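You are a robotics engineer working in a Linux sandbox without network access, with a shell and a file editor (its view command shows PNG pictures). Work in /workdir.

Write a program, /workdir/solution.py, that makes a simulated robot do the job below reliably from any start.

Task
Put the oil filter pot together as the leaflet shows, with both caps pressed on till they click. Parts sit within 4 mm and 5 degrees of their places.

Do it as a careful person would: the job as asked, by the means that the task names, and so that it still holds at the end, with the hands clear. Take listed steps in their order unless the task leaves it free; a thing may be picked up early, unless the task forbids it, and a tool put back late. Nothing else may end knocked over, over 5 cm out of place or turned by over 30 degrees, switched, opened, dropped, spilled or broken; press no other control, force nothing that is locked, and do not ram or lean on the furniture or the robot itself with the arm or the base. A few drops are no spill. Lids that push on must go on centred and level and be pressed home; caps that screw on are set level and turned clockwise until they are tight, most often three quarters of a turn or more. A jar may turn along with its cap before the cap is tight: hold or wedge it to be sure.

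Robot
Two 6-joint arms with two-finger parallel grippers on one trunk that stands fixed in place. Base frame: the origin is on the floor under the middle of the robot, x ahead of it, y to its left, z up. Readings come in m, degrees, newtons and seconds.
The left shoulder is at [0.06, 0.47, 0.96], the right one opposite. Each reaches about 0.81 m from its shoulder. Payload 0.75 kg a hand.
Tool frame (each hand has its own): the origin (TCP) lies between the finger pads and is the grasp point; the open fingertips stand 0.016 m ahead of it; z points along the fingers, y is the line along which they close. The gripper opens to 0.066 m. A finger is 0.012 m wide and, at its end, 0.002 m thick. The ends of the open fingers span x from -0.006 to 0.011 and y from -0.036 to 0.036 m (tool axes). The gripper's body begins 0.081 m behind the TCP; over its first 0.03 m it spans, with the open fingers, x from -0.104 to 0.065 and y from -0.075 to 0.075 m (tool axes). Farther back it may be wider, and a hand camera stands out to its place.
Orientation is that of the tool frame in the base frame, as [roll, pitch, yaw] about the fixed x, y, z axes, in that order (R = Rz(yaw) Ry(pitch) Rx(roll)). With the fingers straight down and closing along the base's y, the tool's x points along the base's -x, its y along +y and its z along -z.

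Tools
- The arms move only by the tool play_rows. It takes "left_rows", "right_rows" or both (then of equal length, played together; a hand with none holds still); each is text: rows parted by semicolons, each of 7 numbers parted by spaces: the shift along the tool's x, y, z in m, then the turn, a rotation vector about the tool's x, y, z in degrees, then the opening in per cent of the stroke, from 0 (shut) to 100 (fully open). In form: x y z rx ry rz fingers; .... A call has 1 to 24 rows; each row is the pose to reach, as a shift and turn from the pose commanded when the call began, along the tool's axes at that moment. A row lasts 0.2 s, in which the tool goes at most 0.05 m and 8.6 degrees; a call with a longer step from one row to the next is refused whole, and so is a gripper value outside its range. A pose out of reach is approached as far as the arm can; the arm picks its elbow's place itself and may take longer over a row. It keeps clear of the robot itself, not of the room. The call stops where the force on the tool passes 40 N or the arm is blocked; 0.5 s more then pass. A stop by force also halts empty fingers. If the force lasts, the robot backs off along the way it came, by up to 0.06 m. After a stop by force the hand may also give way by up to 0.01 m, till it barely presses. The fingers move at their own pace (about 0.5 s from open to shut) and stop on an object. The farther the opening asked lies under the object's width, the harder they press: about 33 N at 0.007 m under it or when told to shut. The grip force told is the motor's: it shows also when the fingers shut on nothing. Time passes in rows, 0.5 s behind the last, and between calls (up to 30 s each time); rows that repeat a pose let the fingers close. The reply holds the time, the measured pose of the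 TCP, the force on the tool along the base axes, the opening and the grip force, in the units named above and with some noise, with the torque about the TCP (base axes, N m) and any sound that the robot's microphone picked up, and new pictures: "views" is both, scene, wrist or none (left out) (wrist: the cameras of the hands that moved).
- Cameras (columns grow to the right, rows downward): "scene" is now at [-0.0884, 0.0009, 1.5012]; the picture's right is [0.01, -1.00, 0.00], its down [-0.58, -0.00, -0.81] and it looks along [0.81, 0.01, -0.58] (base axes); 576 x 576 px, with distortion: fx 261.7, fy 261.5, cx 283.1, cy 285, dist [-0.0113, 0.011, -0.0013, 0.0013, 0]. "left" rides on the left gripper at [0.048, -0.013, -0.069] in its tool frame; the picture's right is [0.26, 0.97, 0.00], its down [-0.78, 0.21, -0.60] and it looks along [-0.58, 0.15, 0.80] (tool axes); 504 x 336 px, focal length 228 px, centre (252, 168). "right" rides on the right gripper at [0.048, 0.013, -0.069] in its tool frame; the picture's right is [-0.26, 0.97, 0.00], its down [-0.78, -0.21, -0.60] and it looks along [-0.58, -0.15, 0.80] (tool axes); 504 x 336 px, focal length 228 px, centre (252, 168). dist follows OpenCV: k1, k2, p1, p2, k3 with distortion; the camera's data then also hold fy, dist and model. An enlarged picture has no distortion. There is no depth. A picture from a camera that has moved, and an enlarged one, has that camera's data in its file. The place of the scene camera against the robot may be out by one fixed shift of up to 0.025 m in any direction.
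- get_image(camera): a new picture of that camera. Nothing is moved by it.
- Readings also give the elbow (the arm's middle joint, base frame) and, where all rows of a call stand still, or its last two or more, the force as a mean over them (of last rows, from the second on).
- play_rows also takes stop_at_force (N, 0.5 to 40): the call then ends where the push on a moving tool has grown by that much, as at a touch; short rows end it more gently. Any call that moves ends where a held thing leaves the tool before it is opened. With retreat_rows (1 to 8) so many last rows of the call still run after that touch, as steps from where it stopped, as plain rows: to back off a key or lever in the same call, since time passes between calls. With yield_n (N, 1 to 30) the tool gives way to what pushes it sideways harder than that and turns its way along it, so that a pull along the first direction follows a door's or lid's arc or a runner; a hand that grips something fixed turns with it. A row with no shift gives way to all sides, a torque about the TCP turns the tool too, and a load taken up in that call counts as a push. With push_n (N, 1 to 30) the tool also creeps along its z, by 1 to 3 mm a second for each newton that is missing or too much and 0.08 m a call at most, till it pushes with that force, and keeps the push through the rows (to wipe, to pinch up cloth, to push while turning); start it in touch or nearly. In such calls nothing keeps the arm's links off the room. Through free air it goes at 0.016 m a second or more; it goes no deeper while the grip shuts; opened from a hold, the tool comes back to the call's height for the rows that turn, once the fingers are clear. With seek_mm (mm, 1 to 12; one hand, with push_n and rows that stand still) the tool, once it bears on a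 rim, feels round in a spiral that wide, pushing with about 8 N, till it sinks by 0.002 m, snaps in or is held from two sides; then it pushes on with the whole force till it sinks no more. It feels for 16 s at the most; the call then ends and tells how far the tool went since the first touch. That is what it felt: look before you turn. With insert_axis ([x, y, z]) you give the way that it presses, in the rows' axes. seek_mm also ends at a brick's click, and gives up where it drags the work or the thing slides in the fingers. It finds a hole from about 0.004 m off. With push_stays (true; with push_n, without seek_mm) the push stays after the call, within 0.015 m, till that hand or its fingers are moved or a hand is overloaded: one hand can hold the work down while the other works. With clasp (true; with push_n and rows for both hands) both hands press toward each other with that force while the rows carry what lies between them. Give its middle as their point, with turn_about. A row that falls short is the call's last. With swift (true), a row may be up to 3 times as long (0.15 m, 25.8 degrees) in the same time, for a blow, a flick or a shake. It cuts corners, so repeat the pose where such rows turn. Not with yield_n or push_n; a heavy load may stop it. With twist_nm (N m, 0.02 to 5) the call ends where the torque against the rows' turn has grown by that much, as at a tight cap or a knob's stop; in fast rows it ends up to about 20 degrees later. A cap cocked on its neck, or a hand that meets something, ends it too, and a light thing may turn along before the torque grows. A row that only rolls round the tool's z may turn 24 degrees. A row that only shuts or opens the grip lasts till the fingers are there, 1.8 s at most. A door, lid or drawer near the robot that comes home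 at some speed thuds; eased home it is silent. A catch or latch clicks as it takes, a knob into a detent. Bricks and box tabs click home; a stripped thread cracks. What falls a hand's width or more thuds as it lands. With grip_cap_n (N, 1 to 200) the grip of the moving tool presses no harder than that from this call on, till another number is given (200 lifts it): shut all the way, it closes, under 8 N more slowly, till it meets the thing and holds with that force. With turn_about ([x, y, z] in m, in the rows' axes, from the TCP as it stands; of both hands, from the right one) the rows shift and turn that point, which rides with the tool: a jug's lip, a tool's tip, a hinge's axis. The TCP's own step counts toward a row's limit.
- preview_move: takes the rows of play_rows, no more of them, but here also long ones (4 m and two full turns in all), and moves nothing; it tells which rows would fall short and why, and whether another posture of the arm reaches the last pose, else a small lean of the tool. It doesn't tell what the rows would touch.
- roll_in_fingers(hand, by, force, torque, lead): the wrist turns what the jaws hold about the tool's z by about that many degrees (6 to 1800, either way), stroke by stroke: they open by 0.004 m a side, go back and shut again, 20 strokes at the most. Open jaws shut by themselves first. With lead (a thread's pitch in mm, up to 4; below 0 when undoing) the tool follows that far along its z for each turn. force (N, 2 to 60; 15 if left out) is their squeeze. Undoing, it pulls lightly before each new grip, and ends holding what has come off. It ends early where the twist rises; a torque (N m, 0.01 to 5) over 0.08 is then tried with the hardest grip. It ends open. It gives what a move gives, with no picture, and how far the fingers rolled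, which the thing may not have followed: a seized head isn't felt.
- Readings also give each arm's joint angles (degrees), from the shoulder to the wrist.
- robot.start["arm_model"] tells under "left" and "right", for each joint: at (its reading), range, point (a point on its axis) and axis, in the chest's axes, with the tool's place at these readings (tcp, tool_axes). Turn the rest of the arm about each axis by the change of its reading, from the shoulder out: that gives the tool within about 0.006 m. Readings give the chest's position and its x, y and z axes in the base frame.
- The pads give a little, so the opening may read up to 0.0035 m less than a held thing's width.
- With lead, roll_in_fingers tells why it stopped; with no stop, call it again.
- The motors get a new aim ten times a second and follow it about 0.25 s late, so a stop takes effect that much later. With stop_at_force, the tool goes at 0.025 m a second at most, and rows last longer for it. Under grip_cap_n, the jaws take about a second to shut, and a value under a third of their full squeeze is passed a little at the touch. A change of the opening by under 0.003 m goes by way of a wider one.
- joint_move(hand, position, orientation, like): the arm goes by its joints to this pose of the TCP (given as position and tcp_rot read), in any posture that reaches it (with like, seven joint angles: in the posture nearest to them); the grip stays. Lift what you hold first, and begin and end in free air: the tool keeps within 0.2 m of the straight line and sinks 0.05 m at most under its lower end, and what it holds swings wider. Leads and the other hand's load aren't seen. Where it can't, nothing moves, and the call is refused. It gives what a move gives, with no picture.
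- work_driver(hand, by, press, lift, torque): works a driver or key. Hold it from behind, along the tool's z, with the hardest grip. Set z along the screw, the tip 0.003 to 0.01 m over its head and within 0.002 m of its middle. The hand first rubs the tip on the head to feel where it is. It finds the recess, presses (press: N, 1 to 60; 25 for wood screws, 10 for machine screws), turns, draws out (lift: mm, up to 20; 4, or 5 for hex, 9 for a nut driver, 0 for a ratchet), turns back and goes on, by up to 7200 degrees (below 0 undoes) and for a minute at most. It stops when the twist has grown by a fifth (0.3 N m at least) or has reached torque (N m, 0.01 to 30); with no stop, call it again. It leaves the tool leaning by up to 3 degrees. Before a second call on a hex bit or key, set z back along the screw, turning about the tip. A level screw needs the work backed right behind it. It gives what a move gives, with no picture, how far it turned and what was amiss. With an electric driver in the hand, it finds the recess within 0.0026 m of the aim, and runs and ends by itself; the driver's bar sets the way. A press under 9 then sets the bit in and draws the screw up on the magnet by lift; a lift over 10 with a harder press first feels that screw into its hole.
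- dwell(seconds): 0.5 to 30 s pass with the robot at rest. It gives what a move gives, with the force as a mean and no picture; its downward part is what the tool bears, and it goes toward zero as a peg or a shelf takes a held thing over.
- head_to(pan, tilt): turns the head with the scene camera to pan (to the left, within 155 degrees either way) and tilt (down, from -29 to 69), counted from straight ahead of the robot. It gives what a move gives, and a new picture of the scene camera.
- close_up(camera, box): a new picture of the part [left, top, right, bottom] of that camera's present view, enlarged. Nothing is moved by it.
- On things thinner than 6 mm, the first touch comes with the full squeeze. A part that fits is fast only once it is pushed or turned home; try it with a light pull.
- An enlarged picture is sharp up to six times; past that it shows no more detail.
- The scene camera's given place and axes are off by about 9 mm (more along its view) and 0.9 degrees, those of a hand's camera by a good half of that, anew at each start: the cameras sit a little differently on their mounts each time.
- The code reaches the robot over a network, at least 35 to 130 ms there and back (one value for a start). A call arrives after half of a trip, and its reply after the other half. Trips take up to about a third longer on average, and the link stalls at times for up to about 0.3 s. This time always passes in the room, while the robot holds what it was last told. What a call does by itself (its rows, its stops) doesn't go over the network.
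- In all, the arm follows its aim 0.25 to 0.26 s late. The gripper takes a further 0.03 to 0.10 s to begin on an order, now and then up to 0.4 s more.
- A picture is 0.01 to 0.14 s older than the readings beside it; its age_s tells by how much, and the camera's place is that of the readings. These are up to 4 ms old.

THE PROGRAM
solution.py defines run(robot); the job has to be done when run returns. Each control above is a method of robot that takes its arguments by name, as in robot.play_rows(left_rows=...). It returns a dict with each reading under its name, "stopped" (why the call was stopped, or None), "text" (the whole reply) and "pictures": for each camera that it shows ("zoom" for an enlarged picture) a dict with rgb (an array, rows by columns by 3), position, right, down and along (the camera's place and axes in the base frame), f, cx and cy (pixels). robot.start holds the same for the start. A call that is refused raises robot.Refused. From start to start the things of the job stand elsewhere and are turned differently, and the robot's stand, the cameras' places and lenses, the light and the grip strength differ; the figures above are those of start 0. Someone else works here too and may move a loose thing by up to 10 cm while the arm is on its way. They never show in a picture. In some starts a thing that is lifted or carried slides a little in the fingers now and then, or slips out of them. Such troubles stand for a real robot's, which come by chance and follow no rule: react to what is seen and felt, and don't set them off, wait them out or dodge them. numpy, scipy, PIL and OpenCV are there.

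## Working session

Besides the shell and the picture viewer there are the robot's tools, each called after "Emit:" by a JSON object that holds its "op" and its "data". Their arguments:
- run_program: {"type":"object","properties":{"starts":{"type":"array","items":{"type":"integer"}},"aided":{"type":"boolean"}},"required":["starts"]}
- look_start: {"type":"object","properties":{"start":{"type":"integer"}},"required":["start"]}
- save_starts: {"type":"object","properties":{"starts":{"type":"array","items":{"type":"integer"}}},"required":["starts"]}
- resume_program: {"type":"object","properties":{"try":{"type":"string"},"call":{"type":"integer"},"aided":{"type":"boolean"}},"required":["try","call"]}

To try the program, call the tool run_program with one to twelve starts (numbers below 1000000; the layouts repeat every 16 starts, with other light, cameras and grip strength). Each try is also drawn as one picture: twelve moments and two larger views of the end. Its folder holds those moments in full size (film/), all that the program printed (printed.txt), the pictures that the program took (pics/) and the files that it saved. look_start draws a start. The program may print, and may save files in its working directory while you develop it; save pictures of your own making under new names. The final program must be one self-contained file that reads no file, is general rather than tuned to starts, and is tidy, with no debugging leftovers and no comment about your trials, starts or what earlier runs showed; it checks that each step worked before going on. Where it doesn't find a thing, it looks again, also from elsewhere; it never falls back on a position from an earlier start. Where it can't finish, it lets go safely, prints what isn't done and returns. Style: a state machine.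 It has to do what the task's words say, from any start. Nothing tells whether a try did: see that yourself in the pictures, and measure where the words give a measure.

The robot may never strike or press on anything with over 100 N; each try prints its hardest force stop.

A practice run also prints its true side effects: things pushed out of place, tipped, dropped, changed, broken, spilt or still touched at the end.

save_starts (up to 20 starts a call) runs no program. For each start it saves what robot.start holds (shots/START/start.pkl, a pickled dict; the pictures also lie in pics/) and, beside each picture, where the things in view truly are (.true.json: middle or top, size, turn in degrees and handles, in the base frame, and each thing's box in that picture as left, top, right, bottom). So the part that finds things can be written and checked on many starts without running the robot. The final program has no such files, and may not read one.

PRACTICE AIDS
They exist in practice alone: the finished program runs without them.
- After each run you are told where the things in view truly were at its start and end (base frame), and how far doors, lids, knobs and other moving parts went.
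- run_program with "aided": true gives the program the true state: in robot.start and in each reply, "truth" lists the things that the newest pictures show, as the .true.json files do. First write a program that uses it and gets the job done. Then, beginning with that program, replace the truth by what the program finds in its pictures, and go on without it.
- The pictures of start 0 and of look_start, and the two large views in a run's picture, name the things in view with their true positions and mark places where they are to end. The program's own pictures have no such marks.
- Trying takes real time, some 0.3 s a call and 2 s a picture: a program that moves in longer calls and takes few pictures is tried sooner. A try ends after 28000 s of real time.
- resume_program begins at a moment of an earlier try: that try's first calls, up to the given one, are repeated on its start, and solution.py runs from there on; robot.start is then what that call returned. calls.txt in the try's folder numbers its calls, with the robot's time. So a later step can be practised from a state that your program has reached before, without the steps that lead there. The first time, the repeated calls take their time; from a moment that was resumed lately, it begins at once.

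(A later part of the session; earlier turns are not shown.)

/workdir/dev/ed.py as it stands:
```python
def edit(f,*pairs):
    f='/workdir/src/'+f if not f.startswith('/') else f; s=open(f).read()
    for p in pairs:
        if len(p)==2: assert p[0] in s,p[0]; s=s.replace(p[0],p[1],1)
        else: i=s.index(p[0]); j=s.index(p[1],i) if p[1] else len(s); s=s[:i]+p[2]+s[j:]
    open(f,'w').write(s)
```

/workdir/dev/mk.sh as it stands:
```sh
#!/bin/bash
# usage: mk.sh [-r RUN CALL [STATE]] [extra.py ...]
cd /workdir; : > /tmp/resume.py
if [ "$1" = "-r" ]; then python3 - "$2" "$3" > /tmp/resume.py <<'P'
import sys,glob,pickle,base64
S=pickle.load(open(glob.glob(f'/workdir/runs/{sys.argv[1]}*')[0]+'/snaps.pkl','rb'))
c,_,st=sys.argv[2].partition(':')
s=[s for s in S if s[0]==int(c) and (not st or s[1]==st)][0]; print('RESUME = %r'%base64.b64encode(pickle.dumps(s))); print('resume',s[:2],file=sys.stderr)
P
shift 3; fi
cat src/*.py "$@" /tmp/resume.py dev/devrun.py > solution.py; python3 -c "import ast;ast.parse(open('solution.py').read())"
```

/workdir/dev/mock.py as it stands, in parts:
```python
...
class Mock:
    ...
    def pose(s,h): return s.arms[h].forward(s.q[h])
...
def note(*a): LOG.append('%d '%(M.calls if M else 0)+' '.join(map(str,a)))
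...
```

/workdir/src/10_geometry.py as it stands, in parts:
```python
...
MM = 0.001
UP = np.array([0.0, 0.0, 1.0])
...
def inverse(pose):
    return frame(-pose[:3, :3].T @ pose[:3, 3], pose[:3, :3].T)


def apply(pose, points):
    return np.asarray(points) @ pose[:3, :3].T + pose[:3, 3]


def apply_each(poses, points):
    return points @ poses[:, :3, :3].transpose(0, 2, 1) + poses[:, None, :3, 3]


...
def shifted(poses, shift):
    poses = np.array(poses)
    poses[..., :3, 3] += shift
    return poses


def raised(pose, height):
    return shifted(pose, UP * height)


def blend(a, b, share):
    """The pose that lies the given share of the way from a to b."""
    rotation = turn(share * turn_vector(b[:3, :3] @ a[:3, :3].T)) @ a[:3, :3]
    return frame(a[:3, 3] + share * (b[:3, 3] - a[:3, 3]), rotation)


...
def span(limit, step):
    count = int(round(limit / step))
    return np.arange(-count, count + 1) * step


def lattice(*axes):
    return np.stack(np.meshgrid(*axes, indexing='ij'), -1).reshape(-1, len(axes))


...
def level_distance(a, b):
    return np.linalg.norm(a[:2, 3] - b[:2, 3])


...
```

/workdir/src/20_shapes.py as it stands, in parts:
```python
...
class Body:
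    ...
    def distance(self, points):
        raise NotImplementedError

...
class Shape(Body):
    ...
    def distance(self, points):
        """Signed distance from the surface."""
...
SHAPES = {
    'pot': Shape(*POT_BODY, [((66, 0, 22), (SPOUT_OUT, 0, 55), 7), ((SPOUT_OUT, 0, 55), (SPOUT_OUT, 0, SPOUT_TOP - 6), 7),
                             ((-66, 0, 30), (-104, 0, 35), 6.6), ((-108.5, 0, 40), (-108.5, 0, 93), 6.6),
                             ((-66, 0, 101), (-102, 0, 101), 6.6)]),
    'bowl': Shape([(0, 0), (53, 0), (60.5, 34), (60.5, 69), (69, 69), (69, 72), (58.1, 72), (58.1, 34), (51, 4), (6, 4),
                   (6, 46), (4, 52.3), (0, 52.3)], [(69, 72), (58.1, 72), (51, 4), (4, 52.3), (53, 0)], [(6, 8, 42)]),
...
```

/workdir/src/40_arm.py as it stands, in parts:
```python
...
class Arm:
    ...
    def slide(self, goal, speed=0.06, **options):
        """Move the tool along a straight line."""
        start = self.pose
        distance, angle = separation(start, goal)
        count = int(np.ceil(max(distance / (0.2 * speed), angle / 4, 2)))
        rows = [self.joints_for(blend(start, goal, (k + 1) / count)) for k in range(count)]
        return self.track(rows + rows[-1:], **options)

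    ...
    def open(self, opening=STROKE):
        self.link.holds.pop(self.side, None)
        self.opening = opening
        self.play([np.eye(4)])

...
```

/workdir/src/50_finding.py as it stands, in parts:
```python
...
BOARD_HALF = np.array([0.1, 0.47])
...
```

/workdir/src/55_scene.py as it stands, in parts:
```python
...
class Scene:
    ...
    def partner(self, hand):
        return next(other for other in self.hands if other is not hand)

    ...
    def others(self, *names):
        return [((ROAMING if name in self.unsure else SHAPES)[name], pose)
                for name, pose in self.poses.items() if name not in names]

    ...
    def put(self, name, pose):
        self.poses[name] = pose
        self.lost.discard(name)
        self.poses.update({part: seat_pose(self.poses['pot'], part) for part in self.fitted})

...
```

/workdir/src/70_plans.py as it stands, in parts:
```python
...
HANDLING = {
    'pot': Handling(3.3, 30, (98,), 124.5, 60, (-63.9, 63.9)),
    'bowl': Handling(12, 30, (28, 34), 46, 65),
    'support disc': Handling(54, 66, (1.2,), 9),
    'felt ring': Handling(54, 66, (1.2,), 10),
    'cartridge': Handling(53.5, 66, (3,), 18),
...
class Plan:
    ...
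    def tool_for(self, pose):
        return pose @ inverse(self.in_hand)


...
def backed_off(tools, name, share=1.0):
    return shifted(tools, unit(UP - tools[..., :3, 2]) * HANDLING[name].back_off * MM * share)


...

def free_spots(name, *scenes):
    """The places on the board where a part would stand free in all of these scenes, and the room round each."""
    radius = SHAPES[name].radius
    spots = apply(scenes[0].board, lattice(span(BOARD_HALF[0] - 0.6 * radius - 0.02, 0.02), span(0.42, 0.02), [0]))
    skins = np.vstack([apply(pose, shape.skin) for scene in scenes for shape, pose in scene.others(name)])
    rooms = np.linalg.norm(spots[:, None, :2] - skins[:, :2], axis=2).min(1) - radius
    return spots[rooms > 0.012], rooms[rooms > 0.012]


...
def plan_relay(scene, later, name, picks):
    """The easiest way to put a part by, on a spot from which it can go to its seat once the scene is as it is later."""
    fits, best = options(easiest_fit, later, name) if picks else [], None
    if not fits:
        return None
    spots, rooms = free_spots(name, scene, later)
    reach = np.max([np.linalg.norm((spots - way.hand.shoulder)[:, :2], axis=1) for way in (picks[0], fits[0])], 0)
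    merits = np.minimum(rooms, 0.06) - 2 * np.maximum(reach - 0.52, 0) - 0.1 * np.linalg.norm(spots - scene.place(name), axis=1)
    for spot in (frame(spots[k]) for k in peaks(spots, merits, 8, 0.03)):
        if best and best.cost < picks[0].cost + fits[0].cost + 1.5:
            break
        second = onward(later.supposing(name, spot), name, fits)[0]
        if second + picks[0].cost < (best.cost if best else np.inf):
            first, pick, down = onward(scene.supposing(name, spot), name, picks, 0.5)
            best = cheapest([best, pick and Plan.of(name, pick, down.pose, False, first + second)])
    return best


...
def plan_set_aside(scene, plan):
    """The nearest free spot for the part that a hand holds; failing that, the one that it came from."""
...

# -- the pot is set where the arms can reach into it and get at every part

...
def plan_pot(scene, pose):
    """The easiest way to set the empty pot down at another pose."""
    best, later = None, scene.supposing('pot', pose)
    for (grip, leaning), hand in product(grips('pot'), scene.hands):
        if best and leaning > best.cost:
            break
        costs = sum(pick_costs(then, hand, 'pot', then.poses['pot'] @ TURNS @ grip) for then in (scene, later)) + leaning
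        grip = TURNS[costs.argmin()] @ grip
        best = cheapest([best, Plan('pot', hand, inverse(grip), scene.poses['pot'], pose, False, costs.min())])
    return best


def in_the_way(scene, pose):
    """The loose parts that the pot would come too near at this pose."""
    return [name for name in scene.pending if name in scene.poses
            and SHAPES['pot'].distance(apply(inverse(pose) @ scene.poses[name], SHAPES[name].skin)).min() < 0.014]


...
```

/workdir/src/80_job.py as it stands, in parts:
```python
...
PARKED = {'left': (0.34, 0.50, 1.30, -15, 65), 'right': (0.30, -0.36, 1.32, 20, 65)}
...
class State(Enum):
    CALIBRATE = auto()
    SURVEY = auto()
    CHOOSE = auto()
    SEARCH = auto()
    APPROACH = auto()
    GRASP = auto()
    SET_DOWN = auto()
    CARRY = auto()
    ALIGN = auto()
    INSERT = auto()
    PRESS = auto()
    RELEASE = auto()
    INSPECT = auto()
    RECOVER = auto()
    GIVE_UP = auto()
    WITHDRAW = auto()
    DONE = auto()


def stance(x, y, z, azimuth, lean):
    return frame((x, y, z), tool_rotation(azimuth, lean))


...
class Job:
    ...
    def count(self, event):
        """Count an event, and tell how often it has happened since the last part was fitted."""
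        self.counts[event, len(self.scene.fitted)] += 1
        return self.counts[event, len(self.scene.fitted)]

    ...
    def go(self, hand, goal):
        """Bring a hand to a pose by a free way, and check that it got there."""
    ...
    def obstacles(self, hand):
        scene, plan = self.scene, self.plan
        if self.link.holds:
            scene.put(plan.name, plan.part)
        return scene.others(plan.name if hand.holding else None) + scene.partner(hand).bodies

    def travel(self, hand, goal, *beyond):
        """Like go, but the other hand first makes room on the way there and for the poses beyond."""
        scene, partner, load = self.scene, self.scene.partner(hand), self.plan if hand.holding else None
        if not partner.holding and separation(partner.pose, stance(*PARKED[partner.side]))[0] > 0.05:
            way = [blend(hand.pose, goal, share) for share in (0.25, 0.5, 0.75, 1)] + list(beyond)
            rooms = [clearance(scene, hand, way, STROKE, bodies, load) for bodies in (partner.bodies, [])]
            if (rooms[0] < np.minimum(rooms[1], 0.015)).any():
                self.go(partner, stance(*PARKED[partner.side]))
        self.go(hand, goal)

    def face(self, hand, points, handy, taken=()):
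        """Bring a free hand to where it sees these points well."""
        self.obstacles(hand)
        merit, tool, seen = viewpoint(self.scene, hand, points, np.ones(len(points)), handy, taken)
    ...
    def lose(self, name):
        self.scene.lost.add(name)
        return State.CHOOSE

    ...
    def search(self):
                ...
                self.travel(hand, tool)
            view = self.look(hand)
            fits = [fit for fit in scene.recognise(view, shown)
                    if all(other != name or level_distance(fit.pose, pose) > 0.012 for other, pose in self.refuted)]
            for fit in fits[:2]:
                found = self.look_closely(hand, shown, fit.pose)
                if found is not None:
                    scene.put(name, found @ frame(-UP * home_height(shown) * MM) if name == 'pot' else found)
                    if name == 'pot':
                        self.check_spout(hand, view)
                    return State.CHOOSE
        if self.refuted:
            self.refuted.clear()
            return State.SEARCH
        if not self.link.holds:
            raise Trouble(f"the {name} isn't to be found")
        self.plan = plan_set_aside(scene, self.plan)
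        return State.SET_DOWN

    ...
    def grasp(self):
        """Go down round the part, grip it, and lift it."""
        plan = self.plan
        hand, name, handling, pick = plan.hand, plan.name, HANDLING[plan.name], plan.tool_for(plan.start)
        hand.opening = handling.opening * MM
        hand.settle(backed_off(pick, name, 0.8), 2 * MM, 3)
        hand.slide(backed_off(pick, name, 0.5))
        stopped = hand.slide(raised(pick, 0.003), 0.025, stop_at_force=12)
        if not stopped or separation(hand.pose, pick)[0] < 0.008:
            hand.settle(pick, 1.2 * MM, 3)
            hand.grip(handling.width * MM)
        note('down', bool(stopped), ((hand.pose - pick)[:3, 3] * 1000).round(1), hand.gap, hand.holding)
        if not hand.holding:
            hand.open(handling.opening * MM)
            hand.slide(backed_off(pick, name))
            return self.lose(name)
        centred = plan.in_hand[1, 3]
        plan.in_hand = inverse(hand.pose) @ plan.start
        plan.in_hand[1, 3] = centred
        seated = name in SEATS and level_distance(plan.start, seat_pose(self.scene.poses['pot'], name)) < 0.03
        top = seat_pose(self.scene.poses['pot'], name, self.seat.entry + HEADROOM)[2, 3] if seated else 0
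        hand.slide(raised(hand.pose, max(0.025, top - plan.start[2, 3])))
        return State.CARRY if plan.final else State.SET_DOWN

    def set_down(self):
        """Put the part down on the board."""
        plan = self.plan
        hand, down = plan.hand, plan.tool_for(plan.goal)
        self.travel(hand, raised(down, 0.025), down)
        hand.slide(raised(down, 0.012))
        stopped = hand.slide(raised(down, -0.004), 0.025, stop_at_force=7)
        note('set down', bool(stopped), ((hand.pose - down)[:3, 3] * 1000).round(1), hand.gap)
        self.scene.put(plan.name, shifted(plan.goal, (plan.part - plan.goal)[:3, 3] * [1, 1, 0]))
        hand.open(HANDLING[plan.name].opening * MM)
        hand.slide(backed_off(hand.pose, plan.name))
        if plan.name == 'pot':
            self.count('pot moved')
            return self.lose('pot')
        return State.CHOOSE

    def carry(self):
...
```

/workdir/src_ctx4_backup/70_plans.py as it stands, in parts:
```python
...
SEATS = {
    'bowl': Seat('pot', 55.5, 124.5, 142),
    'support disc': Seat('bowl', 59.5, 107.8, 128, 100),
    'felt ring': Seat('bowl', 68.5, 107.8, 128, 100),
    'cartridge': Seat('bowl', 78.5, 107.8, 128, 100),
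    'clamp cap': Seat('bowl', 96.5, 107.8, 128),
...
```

```bash
cd /workdir/dev && export OMP_NUM_THREADS=1 OPENBLAS_NUM_THREADS=1; python3 - <<'P'
from ed import edit
edit('70_plans.py', ('''def free_spots(name, *scenes):
    """The places on the board where a part would stand free in all of these scenes, and the room round each."""
    radius = SHAPES[name].radius
    spots = apply(scenes[0].board, lattice(span(BOARD_HALF[0] - 0.6 * radius - 0.02, 0.02), span(0.42, 0.02), [0]))
    skins = np.vstack([apply(pose, shape.skin) for scene in scenes for shape, pose in scene.others(name)])
''', '''def pot_way(scene, pose):
    """The poses through which the pot slides to this one."""
    return [blend(scene.poses['pot'], pose, share) for share in np.linspace(0, 1, 7)]


def free_spots(name, scene, pot=None):
    """The places on the board where a part would stand free, also of the pot's way to a pose, and the room round each."""
    radius = SHAPES[name].radius
    spots = apply(scene.board, lattice(span(BOARD_HALF[0] - 0.6 * radius - 0.02, 0.02), span(0.42, 0.02), [0]))
    bodies = scene.others(name) + [(SHAPES['pot'], pose) for pose in ([] if pot is None else pot_way(scene, pot))]
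    skins = np.vstack([apply(pose, shape.skin) for shape, pose in bodies])
'''), ("free_spots(name, scene, later)", "free_spots(name, scene, later.poses['pot'])"),
('''    """The loose parts that the pot would come too near at this pose."""
    return [name for name in scene.pending if name in scene.poses
            and SHAPES['pot'].distance(apply(inverse(pose) @ scene.poses[name], SHAPES[name].skin)).min() < 0.014]
''', '''    """The loose parts that the pot would come too near on its way to this pose."""
    backs = np.array([inverse(on_way) for on_way in pot_way(scene, pose)])
    rooms = {name: SHAPES['pot'].distance(apply_each(backs @ scene.poses[name], SHAPES[name].skin)).min(1)
             for name in scene.pending}
    return [name for name, room in rooms.items() if room.min() < min(0.014, room[0] - 0.002)]
'''), ("The easiest way to set the empty pot down at another pose.", "The easiest way to slide the empty pot to another pose."),
("# -- the pot is set where", "# -- the pot is slid to where"))
edit('80_job.py', ('''    def travel(self, hand, goal, *beyond):
        """Like go, but the other hand first makes room on the way there and for the poses beyond."""
''', '''    def make_room(self, hand, goal, *beyond):
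        """Park the other hand if it is near this one's way to a pose, or near the poses beyond."""
'''), ('''                self.go(partner, stance(*PARKED[partner.side]))
        self.go(hand, goal)
''', '''                self.go(partner, stance(*PARKED[partner.side]))

    def travel(self, hand, goal, *beyond):
        self.make_room(hand, goal, *beyond)
        self.go(hand, goal)
'''), ('''        seated = name in SEATS and level_distance(''', '''        if name == 'pot':
            return State.SLIDE_POT
        seated = level_distance('''), ('''        hand.slide(backed_off(hand.pose, plan.name))
        if plan.name == 'pot':
            self.count('pot moved')
            return self.lose('pot')
        return State.CHOOSE
''', '''        hand.slide(backed_off(hand.pose, plan.name))
        return State.CHOOSE
'''), ('''    def set_down(self):
''', '''    def slide_pot(self):
        """Slide the pot along the board, which goes on bearing some of its weight, and then see where it stands."""
        plan = self.plan
        hand, goal = plan.hand, plan.tool_for(plan.goal)
        self.count('pot moved')
        self.make_room(hand, goal)
        stopped = hand.slide(raised(goal, 0.012), 0.05)
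        note('slid', stopped, ((hand.pose - goal)[:3, 3] * 1000).round(1), hand.gap)
        hand.slide(shifted(hand.pose, (goal - hand.pose)[:3, 3] * [not stopped, not stopped, 1] - UP * 0.008), 0.03)
        note('slid', ((hand.pose - goal)[:3, 3] * 1000).round(1), hand.gap)
        self.scene.put('pot', shifted(plan.goal, (plan.part - plan.goal)[:3, 3] * [1, 1, 0]))
        hand.open(HANDLING['pot'].opening * MM)
        hand.slide(backed_off(hand.pose, 'pot'))
        return self.lose('pot')

    def set_down(self):
'''), ("    SET_DOWN = auto()\n", "    SLIDE_POT = auto()\n    SET_DOWN = auto()\n"),
('''        if self.link.holds:
            self.plan = plan_set_aside(self.scene, self.plan)
            self.set_down()
        return State.WITHDRAW
''', '''        if self.link.holds and self.plan.name == 'pot':
            self.plan.hand.open(HANDLING['pot'].opening * MM)
        elif self.link.holds:
            self.plan = plan_set_aside(self.scene, self.plan)
            self.set_down()
        return State.WITHDRAW
'''))
P
cat mock.py; (python3 mock.py 0 1 4 5 7 8 9 10 > /tmp/m1.txt 2>&1 & python3 mock.py 13 14 15 2 3 6 11 12 > /tmp/m2.txt 2>&1; wait); cat /tmp/m1.txt /tmp/m2.txt
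```

```text
# a toy world for trying the state machine offline
from cover import *
import json
START=load('008_start9')[0]['r']
class Mock:
    class Refused(Exception): pass
    def __init__(s,k,seed=0,troubles=()):
        s.rng=np.random.default_rng(seed); s.T=layout(k); s.board=s.T.pop('board'); s.troubles=dict(troubles)
        if 'clamp cap' not in s.T: s.T['clamp cap']=frame((*(s.T['pot'][:2,3]+(.1,.02)),COUNTER_Z))
        s.start=START; s.link=Link(s); s.arms={h:Hand(s.link,h) for h in('left','right')}
        s.q={h:a.joints for h,a in s.arms.items()}; s.cmd={h:a.reading for h,a in s.arms.items()}; s.gap={h:STROKE for h in s.arms}
        s.held={}; s.seated=[]; s.time=0; s.calls=0; s.pics=0; s.worst=(1,None); s.state=None; s.snapped=set(); s.carried=0
        s.scene=Scene(list(s.arms.values())); s.scene.board=s.board; s.scene.poses=s.T
    def pose(s,h): return s.arms[h].forward(s.q[h])
    def floor(s,n,P):
        if n in SEATS and level_distance(P,seat_pose(s.T['pot'],n))<.012:
            return s.T['pot'][2,3]+(SEATS[n].home if level_distance(P,seat_pose(s.T['pot'],n))<SEATS[n].play*MM else SEATS[n].entry)*MM
        return BOARD_Z if (np.abs(apply(inverse(s.board),P[:3,3])[:2])<BOARD_HALF).all() else COUNTER_Z
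    def let_go(s,h,scatter=0):
        n,_=s.held.pop(h); P=s.T[n]; z=s.floor(n,P)
        if n in SEATS and abs(z-s.T['pot'][2,3]-SEATS[n].home*MM)<1e-6: s.T[n]=seat_pose(s.T['pot'],n); s.seated.append(n)
        else:
            if P[2,3]-z>.006: note('   MOCK fell',n,round((P[2,3]-z)*1000))
            s.T[n]=frame((*P[:2,3],z),about_z(bearing(P[:,0])))
            if scatter: s.displace(n,scatter)
    def displace(s,n,d):
        for _ in range(2000):
            P=shifted(s.T[n],heading(s.rng.uniform(0,360))*s.rng.uniform(.3*d,d)); d+=.0001; P=frame((*P[:2,3],BOARD_Z),about_z(bearing(P[:,0])))
            if (np.abs(apply(inverse(s.board),P[:3,3])[:2])<BOARD_HALF-.5*SHAPES[n].radius).all() and all(np.linalg.norm(apply(p,sh.skin)[:,None,:2]-apply(P,SHAPES[n].skin)[:,:2],axis=2).min()>.01 and level_distance(p,P)>.06 for o,p in s.T.items() for sh in [SHAPES[o]] if o!=n and o not in s.seated and o not in [x[0] for x in s.held.values()]): break
        note('   MOCK moved',n,((P-s.T[n])[:3,3]*1000).round()); s.T[n]=P
        for o in s.seated: s.T[o]=seat_pose(s.T['pot'],o)
    def play_rows(s,left_rows=None,right_rows=None,stop_at_force=None,push_n=None,insert_axis=None):
        h='left' if left_rows else 'right'; a=s.arms[h]; rows=np.array([r.split() for r in (left_rows or right_rows).split(';')],float)
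        assert len(rows)<=24; base=s.cmd[h]; last=np.eye(4); stopped=None; heard=None; s.calls+=1; s.time+=.5
        steps=[frame(r[:3],turn(r[3:6])) for r in rows]
        for p,q in zip([np.eye(4)]+steps,steps):
            d,ang=separation(p,q)
            if d>.05 or ang>8.6: raise s.Refused('step %.3f %.1f'%(d,ang))
        for r,st in zip(rows,steps):
            s.time+=.2; s.cmd[h]=base@st; want=a.solve(s.cmd[h]); old=s.q[h]
            if (want<JOINT_LIMITS[0]-[3,3,20,3,4,3]).any() or (want>JOINT_LIMITS[1]+3).any(): note('   MOCK limit',want.round())
            band=DEAD_BAND*s.rng.uniform(.8,1.3,6); s.q[h]=np.clip(old,want-band,want+band); tool=s.pose(h)
            if h in s.held:
                n,ih=s.held[h]; P=tool@ih; low=s.floor(n,P)-P[2,3]
                if low>0 and P[2,3]<s.T[n][2,3]+1e-4:
                    tool=raised(tool,low); s.q[h]=a.solve(tool); P=tool@ih
                    if stop_at_force and low>.003: stopped='force'; s.cmd[h]=raised(s.cmd[h],low-.002)
                s.carried+=np.linalg.norm((P-s.T[n])[:3,3]); s.T[n]=P
                if push_n and push_n>=12 and n in CAPS and n not in s.snapped and level_distance(P,seat_pose(s.T['pot'],n))<SEATS[n].play*MM: heard='snap'; s.snapped.add(n)
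                if s.troubles.get(n)=='slide' and s.carried>.08: del s.troubles[n]; s.held[h]=(n,frame((0,0,.005),about_y(12))@ih); note('   MOCK slide')
                if s.troubles.get(n)=='slip' and s.carried>.08: del s.troubles[n]; s.let_go(h,.04); s.gap[h]=0; stopped='left the tool'
            elif not s.held:
                for n in list(s.troubles):
                    if s.troubles[n]=='move' and s.state=='APPROACH' and np.linalg.norm(tool[:3,3]-s.T[n][:3,3])<.16 and s.job.plan.name==n: del s.troubles[n]; s.displace(n,.1)
            if s.troubles.get('pot')=='move2' and s.state=='CARRY' and len(s.seated)==s.troubles.get('after',0): del s.troubles['pot']; s.displace('pot',.08)
            o=r[6]/100*STROKE
            if h in s.held and o>s.gap[h]: s.let_go(h); s.gap[h]=o
            elif h not in s.held and o<1e-6 and s.gap[h]>0:
                s.gap[h]=0
                for n,P in s.T.items():
                    p=apply(inverse(P),apply(tool,(PINCH_X,0,.012))); H=HANDLING[n]
                    if abs(np.hypot(*p[:2])-abs(H.offsets[0])*MM)<.012 and H.tips[0]*MM-.002<p[2]<H.top*MM+.004 and n not in s.seated[:-1]:
                        ih=inverse(tool)@P; ih[1,3]=np.sign(ih[1,3])*abs(H.offsets[0])*MM; s.held[h]=(n,ih); s.gap[h]=(H.width-1)*MM; s.carried=0
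                        if n in s.seated: s.seated.remove(n)
            elif h not in s.held: s.gap[h]=o
            s.check(h,tool)
            if stopped: break
        R=dict(stopped=stopped,text='')
        for k,a in s.arms.items(): R.update({k+'_position':s.pose(k)[:3,3],k+'_joint angles':np.insert(s.q[k],2,0),k+'_finger_gap':s.gap[k],k+'_ft_force':[0,0,0]})
        if heard: R['heard']=heard
        s.link.readings=R; return R
    def check(s,h,tool):
        if s.state=='CALIBRATE': return
        n=s.held[h][0] if h in s.held else None; other='left' if h=='right' else 'right'
        near=s.state in('GRASP','RELEASE','SET_DOWN','INSERT','PRESS','INSPECT','RECOVER','ALIGN')
        skip=[n]+([s.job.plan.name] if near else [])
        B=[(SHAPES[o],p) for o,p in s.T.items() if o not in skip]+[(hand_shape(round(s.gap[other]/MM)),s.pose(other))]
        load=Plan(n,None,s.held[h][1],None,None,0,0) if n and s.state=='CARRY' else None
        c=clearance(s.scene,s.arms[h],[tool],s.gap[h],B,load)[0]
        if c<s.worst[0]: s.worst=(c,s.state,s.job.plan and s.job.plan.name,s.calls)
        if c<0: note('   MOCK touch',round(c*1000,1),s.state)
class LightView(Lens):
    def coarse(s,*a): return s
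M=None
def look(hand,points=None):
    M.pics+=1; M.time+=.3; v=LightView(Hand.FOCAL,Hand.PICTURE/2,Hand.PICTURE,hand.pose@hand.mount); v.hand=hand; v.bystanders=[]
    for p in finger_pieces(hand.gap): v.hide(apply(hand.pose,p))
    return v
Hand.look=look; Hand.close_up=lambda h,b:look(h); Hand.find_fingers=lambda *a:True
def truth(n): return seat_pose(M.T['pot'],'spout cap',0) if n=='spout' else M.T[n]
def seen_fit(view,n,noise=.0004):
    P=truth(n); others=[(BODIES[o] if n=='spout' else SHAPES[o],p) for o,p in M.T.items() if o!=n and not (n in M.seated+['pot'] and 0)]+view.bystanders
    pts,_,seen=visible_outline(view,BODIES[n],others)(P)
    if len(pts)<12 or np.linalg.norm(P[:3,3]-view.eye)>(SIGHT if noise>.0005 else .75): return Fit(P)
    return Fit(shifted(P,M.rng.normal(0,noise,3)),.85,seen,np.diag([1e-7]*3+[.2]*3),.7)
def refine(view,shape,expected,error,tilt,others):
    n=next(k for k,v in BODIES.items() if v is shape); f=seen_fit(view,n)
    if np.abs((f.pose-expected)[:3,3]).max()>error+.002 or angle_between(f.pose[:3,2],expected[:3,2])>2.5*tilt+3: return Fit(expected)
    f.pose=frame(f.pose[:3,3],turn_onto(expected[:3,2],f.pose[:3,2])@expected[:3,:3]); return f
def recognise(s,view,n,around=None,radius=None):
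    list(s.resting_places(n,.02,around,radius)); f=seen_fit(view,n,.001)
    if n in M.seated and n not in s.fitted: return []
    f.pose=frame(f.pose[:3,3],turn_onto(UP,f.pose[:3,2]))
    return [f] if f.seen>.45 and (around is None or np.linalg.norm((f.pose[:3,3]-around)[:2])<radius) else []
Scene.recognise=recognise; Scene.looks_like=lambda *a:True; Scene.learn_colours=lambda *a:None
def find_large(s,V): s.poses={n:shifted(M.T[n],M.rng.normal(0,.0012,3)*[1,1,0]) for n in LARGE}
def find_spout(s,V,h=0): s.put('pot',frame(s.place('pot'),about_z(bearing(M.T['pot'][:,0])+M.rng.normal(0,1))))
def find_board(s,V): s.board=M.board
Scene.find_large,Scene.find_spout,Scene.find_board=find_large,find_spout,find_board
LOG=[]
def note(*a): LOG.append('%d '%(M.calls if M else 0)+' '.join(map(str,a)))
import lib; lib.refine=refine; lib.note=note
def trial(k,seed=0,troubles=()):
    global M
    LOG.clear(); M=Mock(k,seed,troubles); job=M.job=Job(M); st=State.CALIBRATE; t0=time.time(); import io,contextlib,traceback; out=io.StringIO()
    try:
      with contextlib.redirect_stdout(out):
        while st is not State.DONE: M.state=st.name; note('==',st.name,'%.0f'%(time.time()-t0)); st=job.step(st)
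    except Exception: note(traceback.format_exc()); out.write('EXC '+traceback.format_exc()[-400:])
    open('/tmp/mock%d_%d.txt'%(k,seed),'w').write('\n'.join(LOG)+'\n')
    print(k,seed,dict(troubles),'OK' if M.seated==list(SEATS) else 'FAIL '+out.getvalue(),'sim %.0fs calls %d pics %d cpu %.0f'%(M.time,M.calls,M.pics,time.time()-t0),'worst %.1f'%(M.worst[0]*1000),M.worst[1:],'searches',sum('== SEARCH' in l for l in LOG),flush=True)
if __name__=='__main__':
    for a in sys.argv[1:]:
        k,_,seed=a.partition(':'); seed=int(seed or 0); tr={}
        if seed:
            r=np.random.default_rng(seed*100+int(k)); tr={str(n):str(r.choice(['move','slip','slide'])) for n in r.choice(list(SEATS),3,replace=False)}
            if seed%2==0: tr.update(pot='move2',after=int(r.integers(0,8)))
        trial(int(k),seed,tr)
0 0 {} OK sim 417s calls 206 pics 70 cpu 48 worst 2.9 ('RELEASE', 'cartridge', 105) searches 1
1 0 {} OK sim 307s calls 147 pics 61 cpu 13 worst 3.2 ('PRESS', 'spout cap', 140) searches 1
4 0 {} OK sim 378s calls 187 pics 64 cpu 28 worst 3.5 ('GRASP', 'clamp cap', 101) searches 1
5 0 {} OK sim 310s calls 150 pics 65 cpu 12 worst 2.5 ('RELEASE', 'support disc', 51) searches 1
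7 0 {} OK sim 314s calls 150 pics 63 cpu 13 worst 2.8 ('PRESS', 'spout cap', 144) searches 1
8 0 {} OK sim 292s calls 146 pics 63 cpu 12 worst 3.5 ('RELEASE', 'support disc', 52) searches 1
9 0 {} OK sim 357s calls 174 pics 66 cpu 16 worst 1.4 ('RELEASE', 'cartridge', 86) searches 1
10 0 {} OK sim 327s calls 159 pics 62 cpu 29 worst 1.5 ('GRASP', 'spout cap', 145) searches 1
13 0 {} OK sim 434s calls 224 pics 72 cpu 37 worst 2.1 ('RELEASE', 'felt ring', 105) searches 1
14 0 {} OK sim 294s calls 145 pics 64 cpu 13 worst 4.0 ('PRESS', 'spout cap', 140) searches 1
15 0 {} OK sim 346s calls 172 pics 64 cpu 25 worst 3.8 ('GRASP', 'clamp cap', 96) searches 1
2 0 {} OK sim 297s calls 151 pics 64 cpu 9 worst 3.8 ('RELEASE', 'support disc', 38) searches 0
3 0 {} OK sim 316s calls 155 pics 64 cpu 8 worst 3.6 ('GRASP', 'support disc', 31) searches 0
6 0 {} OK sim 289s calls 145 pics 58 cpu 7 worst 2.5 ('INSERT', 'clamp cap', 78) searches 0
11 0 {} OK sim 313s calls 154 pics 62 cpu 7 worst 4.0 ('RELEASE', 'support disc', 38) searches 0
12 0 {} OK sim 264s calls 132 pics 59 cpu 8 worst 3.0 ('INSERT', 'clamp cap', 79) searches 0
```

```bash
cd /workdir/dev && for k in 0 1 4 5 7 8 9 10 13 14 15; do echo "L$k: $(grep PLAN /tmp/mock${k}_0.txt | awk '{n=$3; if ($4!="left" && $4!="right") {n=n"_"$4; h=$5; f=$6; c=$7; l=$9} else {h=$4; f=$5; c=$6; l=$8}; printf "%s/%s%s %s(%s) | ", n, substr(h,1,1), (f=="True"?"":"*"), c, l}')"; done; ./mk.sh
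```

```text
L0: support_disc/l* 6.6(0) | cartridge/l* 15.7(50) | pot/l* 6.4(40) | bowl/l 1.4(0) | support_disc/l 5.1(20) | felt_ring/l 6.8(30) | cartridge/l 8.5(35) | clamp_cap/l 7.3(30) | strainer/r* 3.2(20) | strainer/l 1.7(25) | lid/r* 4.1(25) | lid/l 1.9(25) | spout_cap/l 1.7(20) | 
L1: pot/l* 1.9(25) | bowl/l 3.4(20) | support_disc/l 4.6(20) | felt_ring/l 4.4(15) | cartridge/l 4.1(20) | clamp_cap/l 1.9(15) | strainer/r 4.2(35) | lid/r 4.7(40) | spout_cap/l 2.5(20) | 
L4: cartridge/l* 5.4(0) | pot/l* 0.9(20) | bowl/l 0.3(0) | support_disc/l 4.5(20) | felt_ring/l 3.3(5) | cartridge/l 3.6(15) | clamp_cap/l 3.7(25) | strainer/r* 2.4(15) | strainer/l 1.2(20) | lid/r* 3.1(20) | lid/l 1.4(20) | spout_cap/l 1.4(0) | 
L5: pot/l* 1.4(25) | bowl/l 2.6(20) | support_disc/l 7.1(30) | felt_ring/l 3.5(15) | cartridge/l 3.5(15) | clamp_cap/l 1.3(15) | strainer/r 3.7(40) | lid/r 4.5(45) | spout_cap/l 0.7(0) | 
L7: pot/l* 3.0(30) | bowl/l 4.9(30) | support_disc/l 5.2(25) | felt_ring/l 5.1(25) | cartridge/l 4.7(25) | clamp_cap/l 2.6(20) | strainer/r 4.9(45) | lid/r 5.5(50) | spout_cap/l 2.0(15) | 
L8: pot/r* 2.2(30) | bowl/l 5.0(30) | support_disc/l 5.2(25) | felt_ring/l 5.1(25) | cartridge/l 4.7(25) | clamp_cap/l 4.0(35) | strainer/r 2.8(35) | lid/r 3.7(40) | spout_cap/l 1.0(15) | 
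L9: pot/l* 0.2(0) | bowl/l 0.3(0) | support_disc/l 5.8(20) | felt_ring/l 4.1(15) | cartridge/l 2.9(5) | clamp_cap/l 1.0(10) | strainer/l 3.2(30) | lid/r* 2.1(10) | lid/l 0.8(10) | spout_cap/l 0.8(0) | 
L10: clamp_cap/l* 3.7(20) | pot/l* 1.3(20) | bowl/l 5.4(30) | support_disc/l 5.2(25) | felt_ring/l 5.1(25) | cartridge/l 4.7(25) | clamp_cap/l 2.2(25) | strainer/r 4.3(45) | lid/r 5.8(45) | spout_cap/l 6.1(30) | 
L13: support_disc/l* 4.9(0) | cartridge/l* 5.0(5) | spout_cap/l* 7.9(10) | pot/l* 0.5(10) | bowl/l 0.4(5) | support_disc/l 3.4(5) | felt_ring/l 5.7(25) | cartridge/l 2.9(5) | clamp_cap/l* 14.7(45) | clamp_cap/l 1.2(0) | strainer/r* 4.7(30) | strainer/l 2.2(30) | lid/r* 5.8(40) | lid/l 1.8(25) | spout_cap/l 6.8(45) | 
L14: pot/r* 2.2(30) | bowl/l 3.7(25) | support_disc/l 5.1(20) | felt_ring/l 4.7(20) | cartridge/l 4.1(20) | clamp_cap/l 1.5(20) | strainer/r 2.8(35) | lid/r 3.7(40) | spout_cap/l 1.7(15) | 
L15: support_disc/l* 4.9(0) | pot/l* 0.2(0) | bowl/l 0.3(0) | support_disc/l 3.4(5) | felt_ring/l 3.1(5) | cartridge/l 4.0(15) | clamp_cap/l 2.2(20) | strainer/l 3.5(40) | lid/r* 3.0(10) | lid/l 1.8(25) | spout_cap/l 1.0(5) | 
```

Emit:
{"op": "run_program", "data": {"starts": [1]}}

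```text
start 1: the program ran to its end; ended at 504 s after 326 calls; force stops 0; side effects: none; picture: runs/021_start1/film.png
truly, at the start (base frame, m): oil filter pot middle [0.46, 0.018, 0.988], turned -90.0 degrees; filter bowl middle [0.39, 0.444, 0.962], turned 106.0 degrees; support disc middle [0.36, 0.183, 0.93], turned -38.0 degrees; felt filter ring middle [0.53, 0.341, 0.931], turned -104.0 degrees; charcoal cartridge middle [0.539, 0.431, 0.935], turned -116.0 degrees; mesh strainer middle [0.42, -0.205, 0.941], turned -101.0 degrees; oil pot lid middle [0.44, -0.405, 0.951], turned -92.0 degrees; clamp cap middle [0.533, 0.211, 0.933], turned -34.0 degrees; spout cap middle [0.568, 0.133, 0.923], turned -140.0 degrees; oil pot leaflet middle [0.454, -0.705, 1.047], turned -90.0 degrees; oil pot board middle [0.445, 0.02, 0.92], turned -90.0 degrees; sheet of paper towel middle [0.655, -0.56, 0.914], its own corners [[0.58, -0.42, 0.914], [0.58, -0.7, 0.914], [0.73, -0.7, 0.914], [0.73, -0.42, 0.915]], 100% lying open
truly, at the end (base frame, m): oil filter pot middle [0.409, 0.045, 0.988], turned -89.0 degrees; filter bowl middle [0.409, 0.046, 1.018], turned 54.0 degrees; charcoal cartridge middle [0.409, 0.046, 1.014], turned 163.0 degrees; mesh strainer middle [0.41, 0.046, 1.055], turned -43.0 degrees; oil pot lid middle [0.411, 0.047, 1.075], turned 60.0 degrees; clamp cap middle [0.409, 0.046, 1.031], turned -26.0 degrees; spout cap middle [0.406, 0.151, 1.038], turned 131.0 degrees
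truly, parts that move: utensil drawer slides from 0 (shut) to 380 (open) mm: 0 at the start, 0 to 0 on the way, 0 at the end; middle drawer slides from 0 (shut) to 380 (open) mm: 0 at the start, 0 to 0 on the way, 0 at the end; narrow drawer slides from 0 (shut) to 380 (open) mm: 0 at the start, 0 to 0 on the way, 0 at the end; corner drawer slides from 0 (shut) to 380 (open) mm: 0 at the start, 0 to 0 on the way, 0 at the end
Done: all parts are in place, and both caps have clicked.
```

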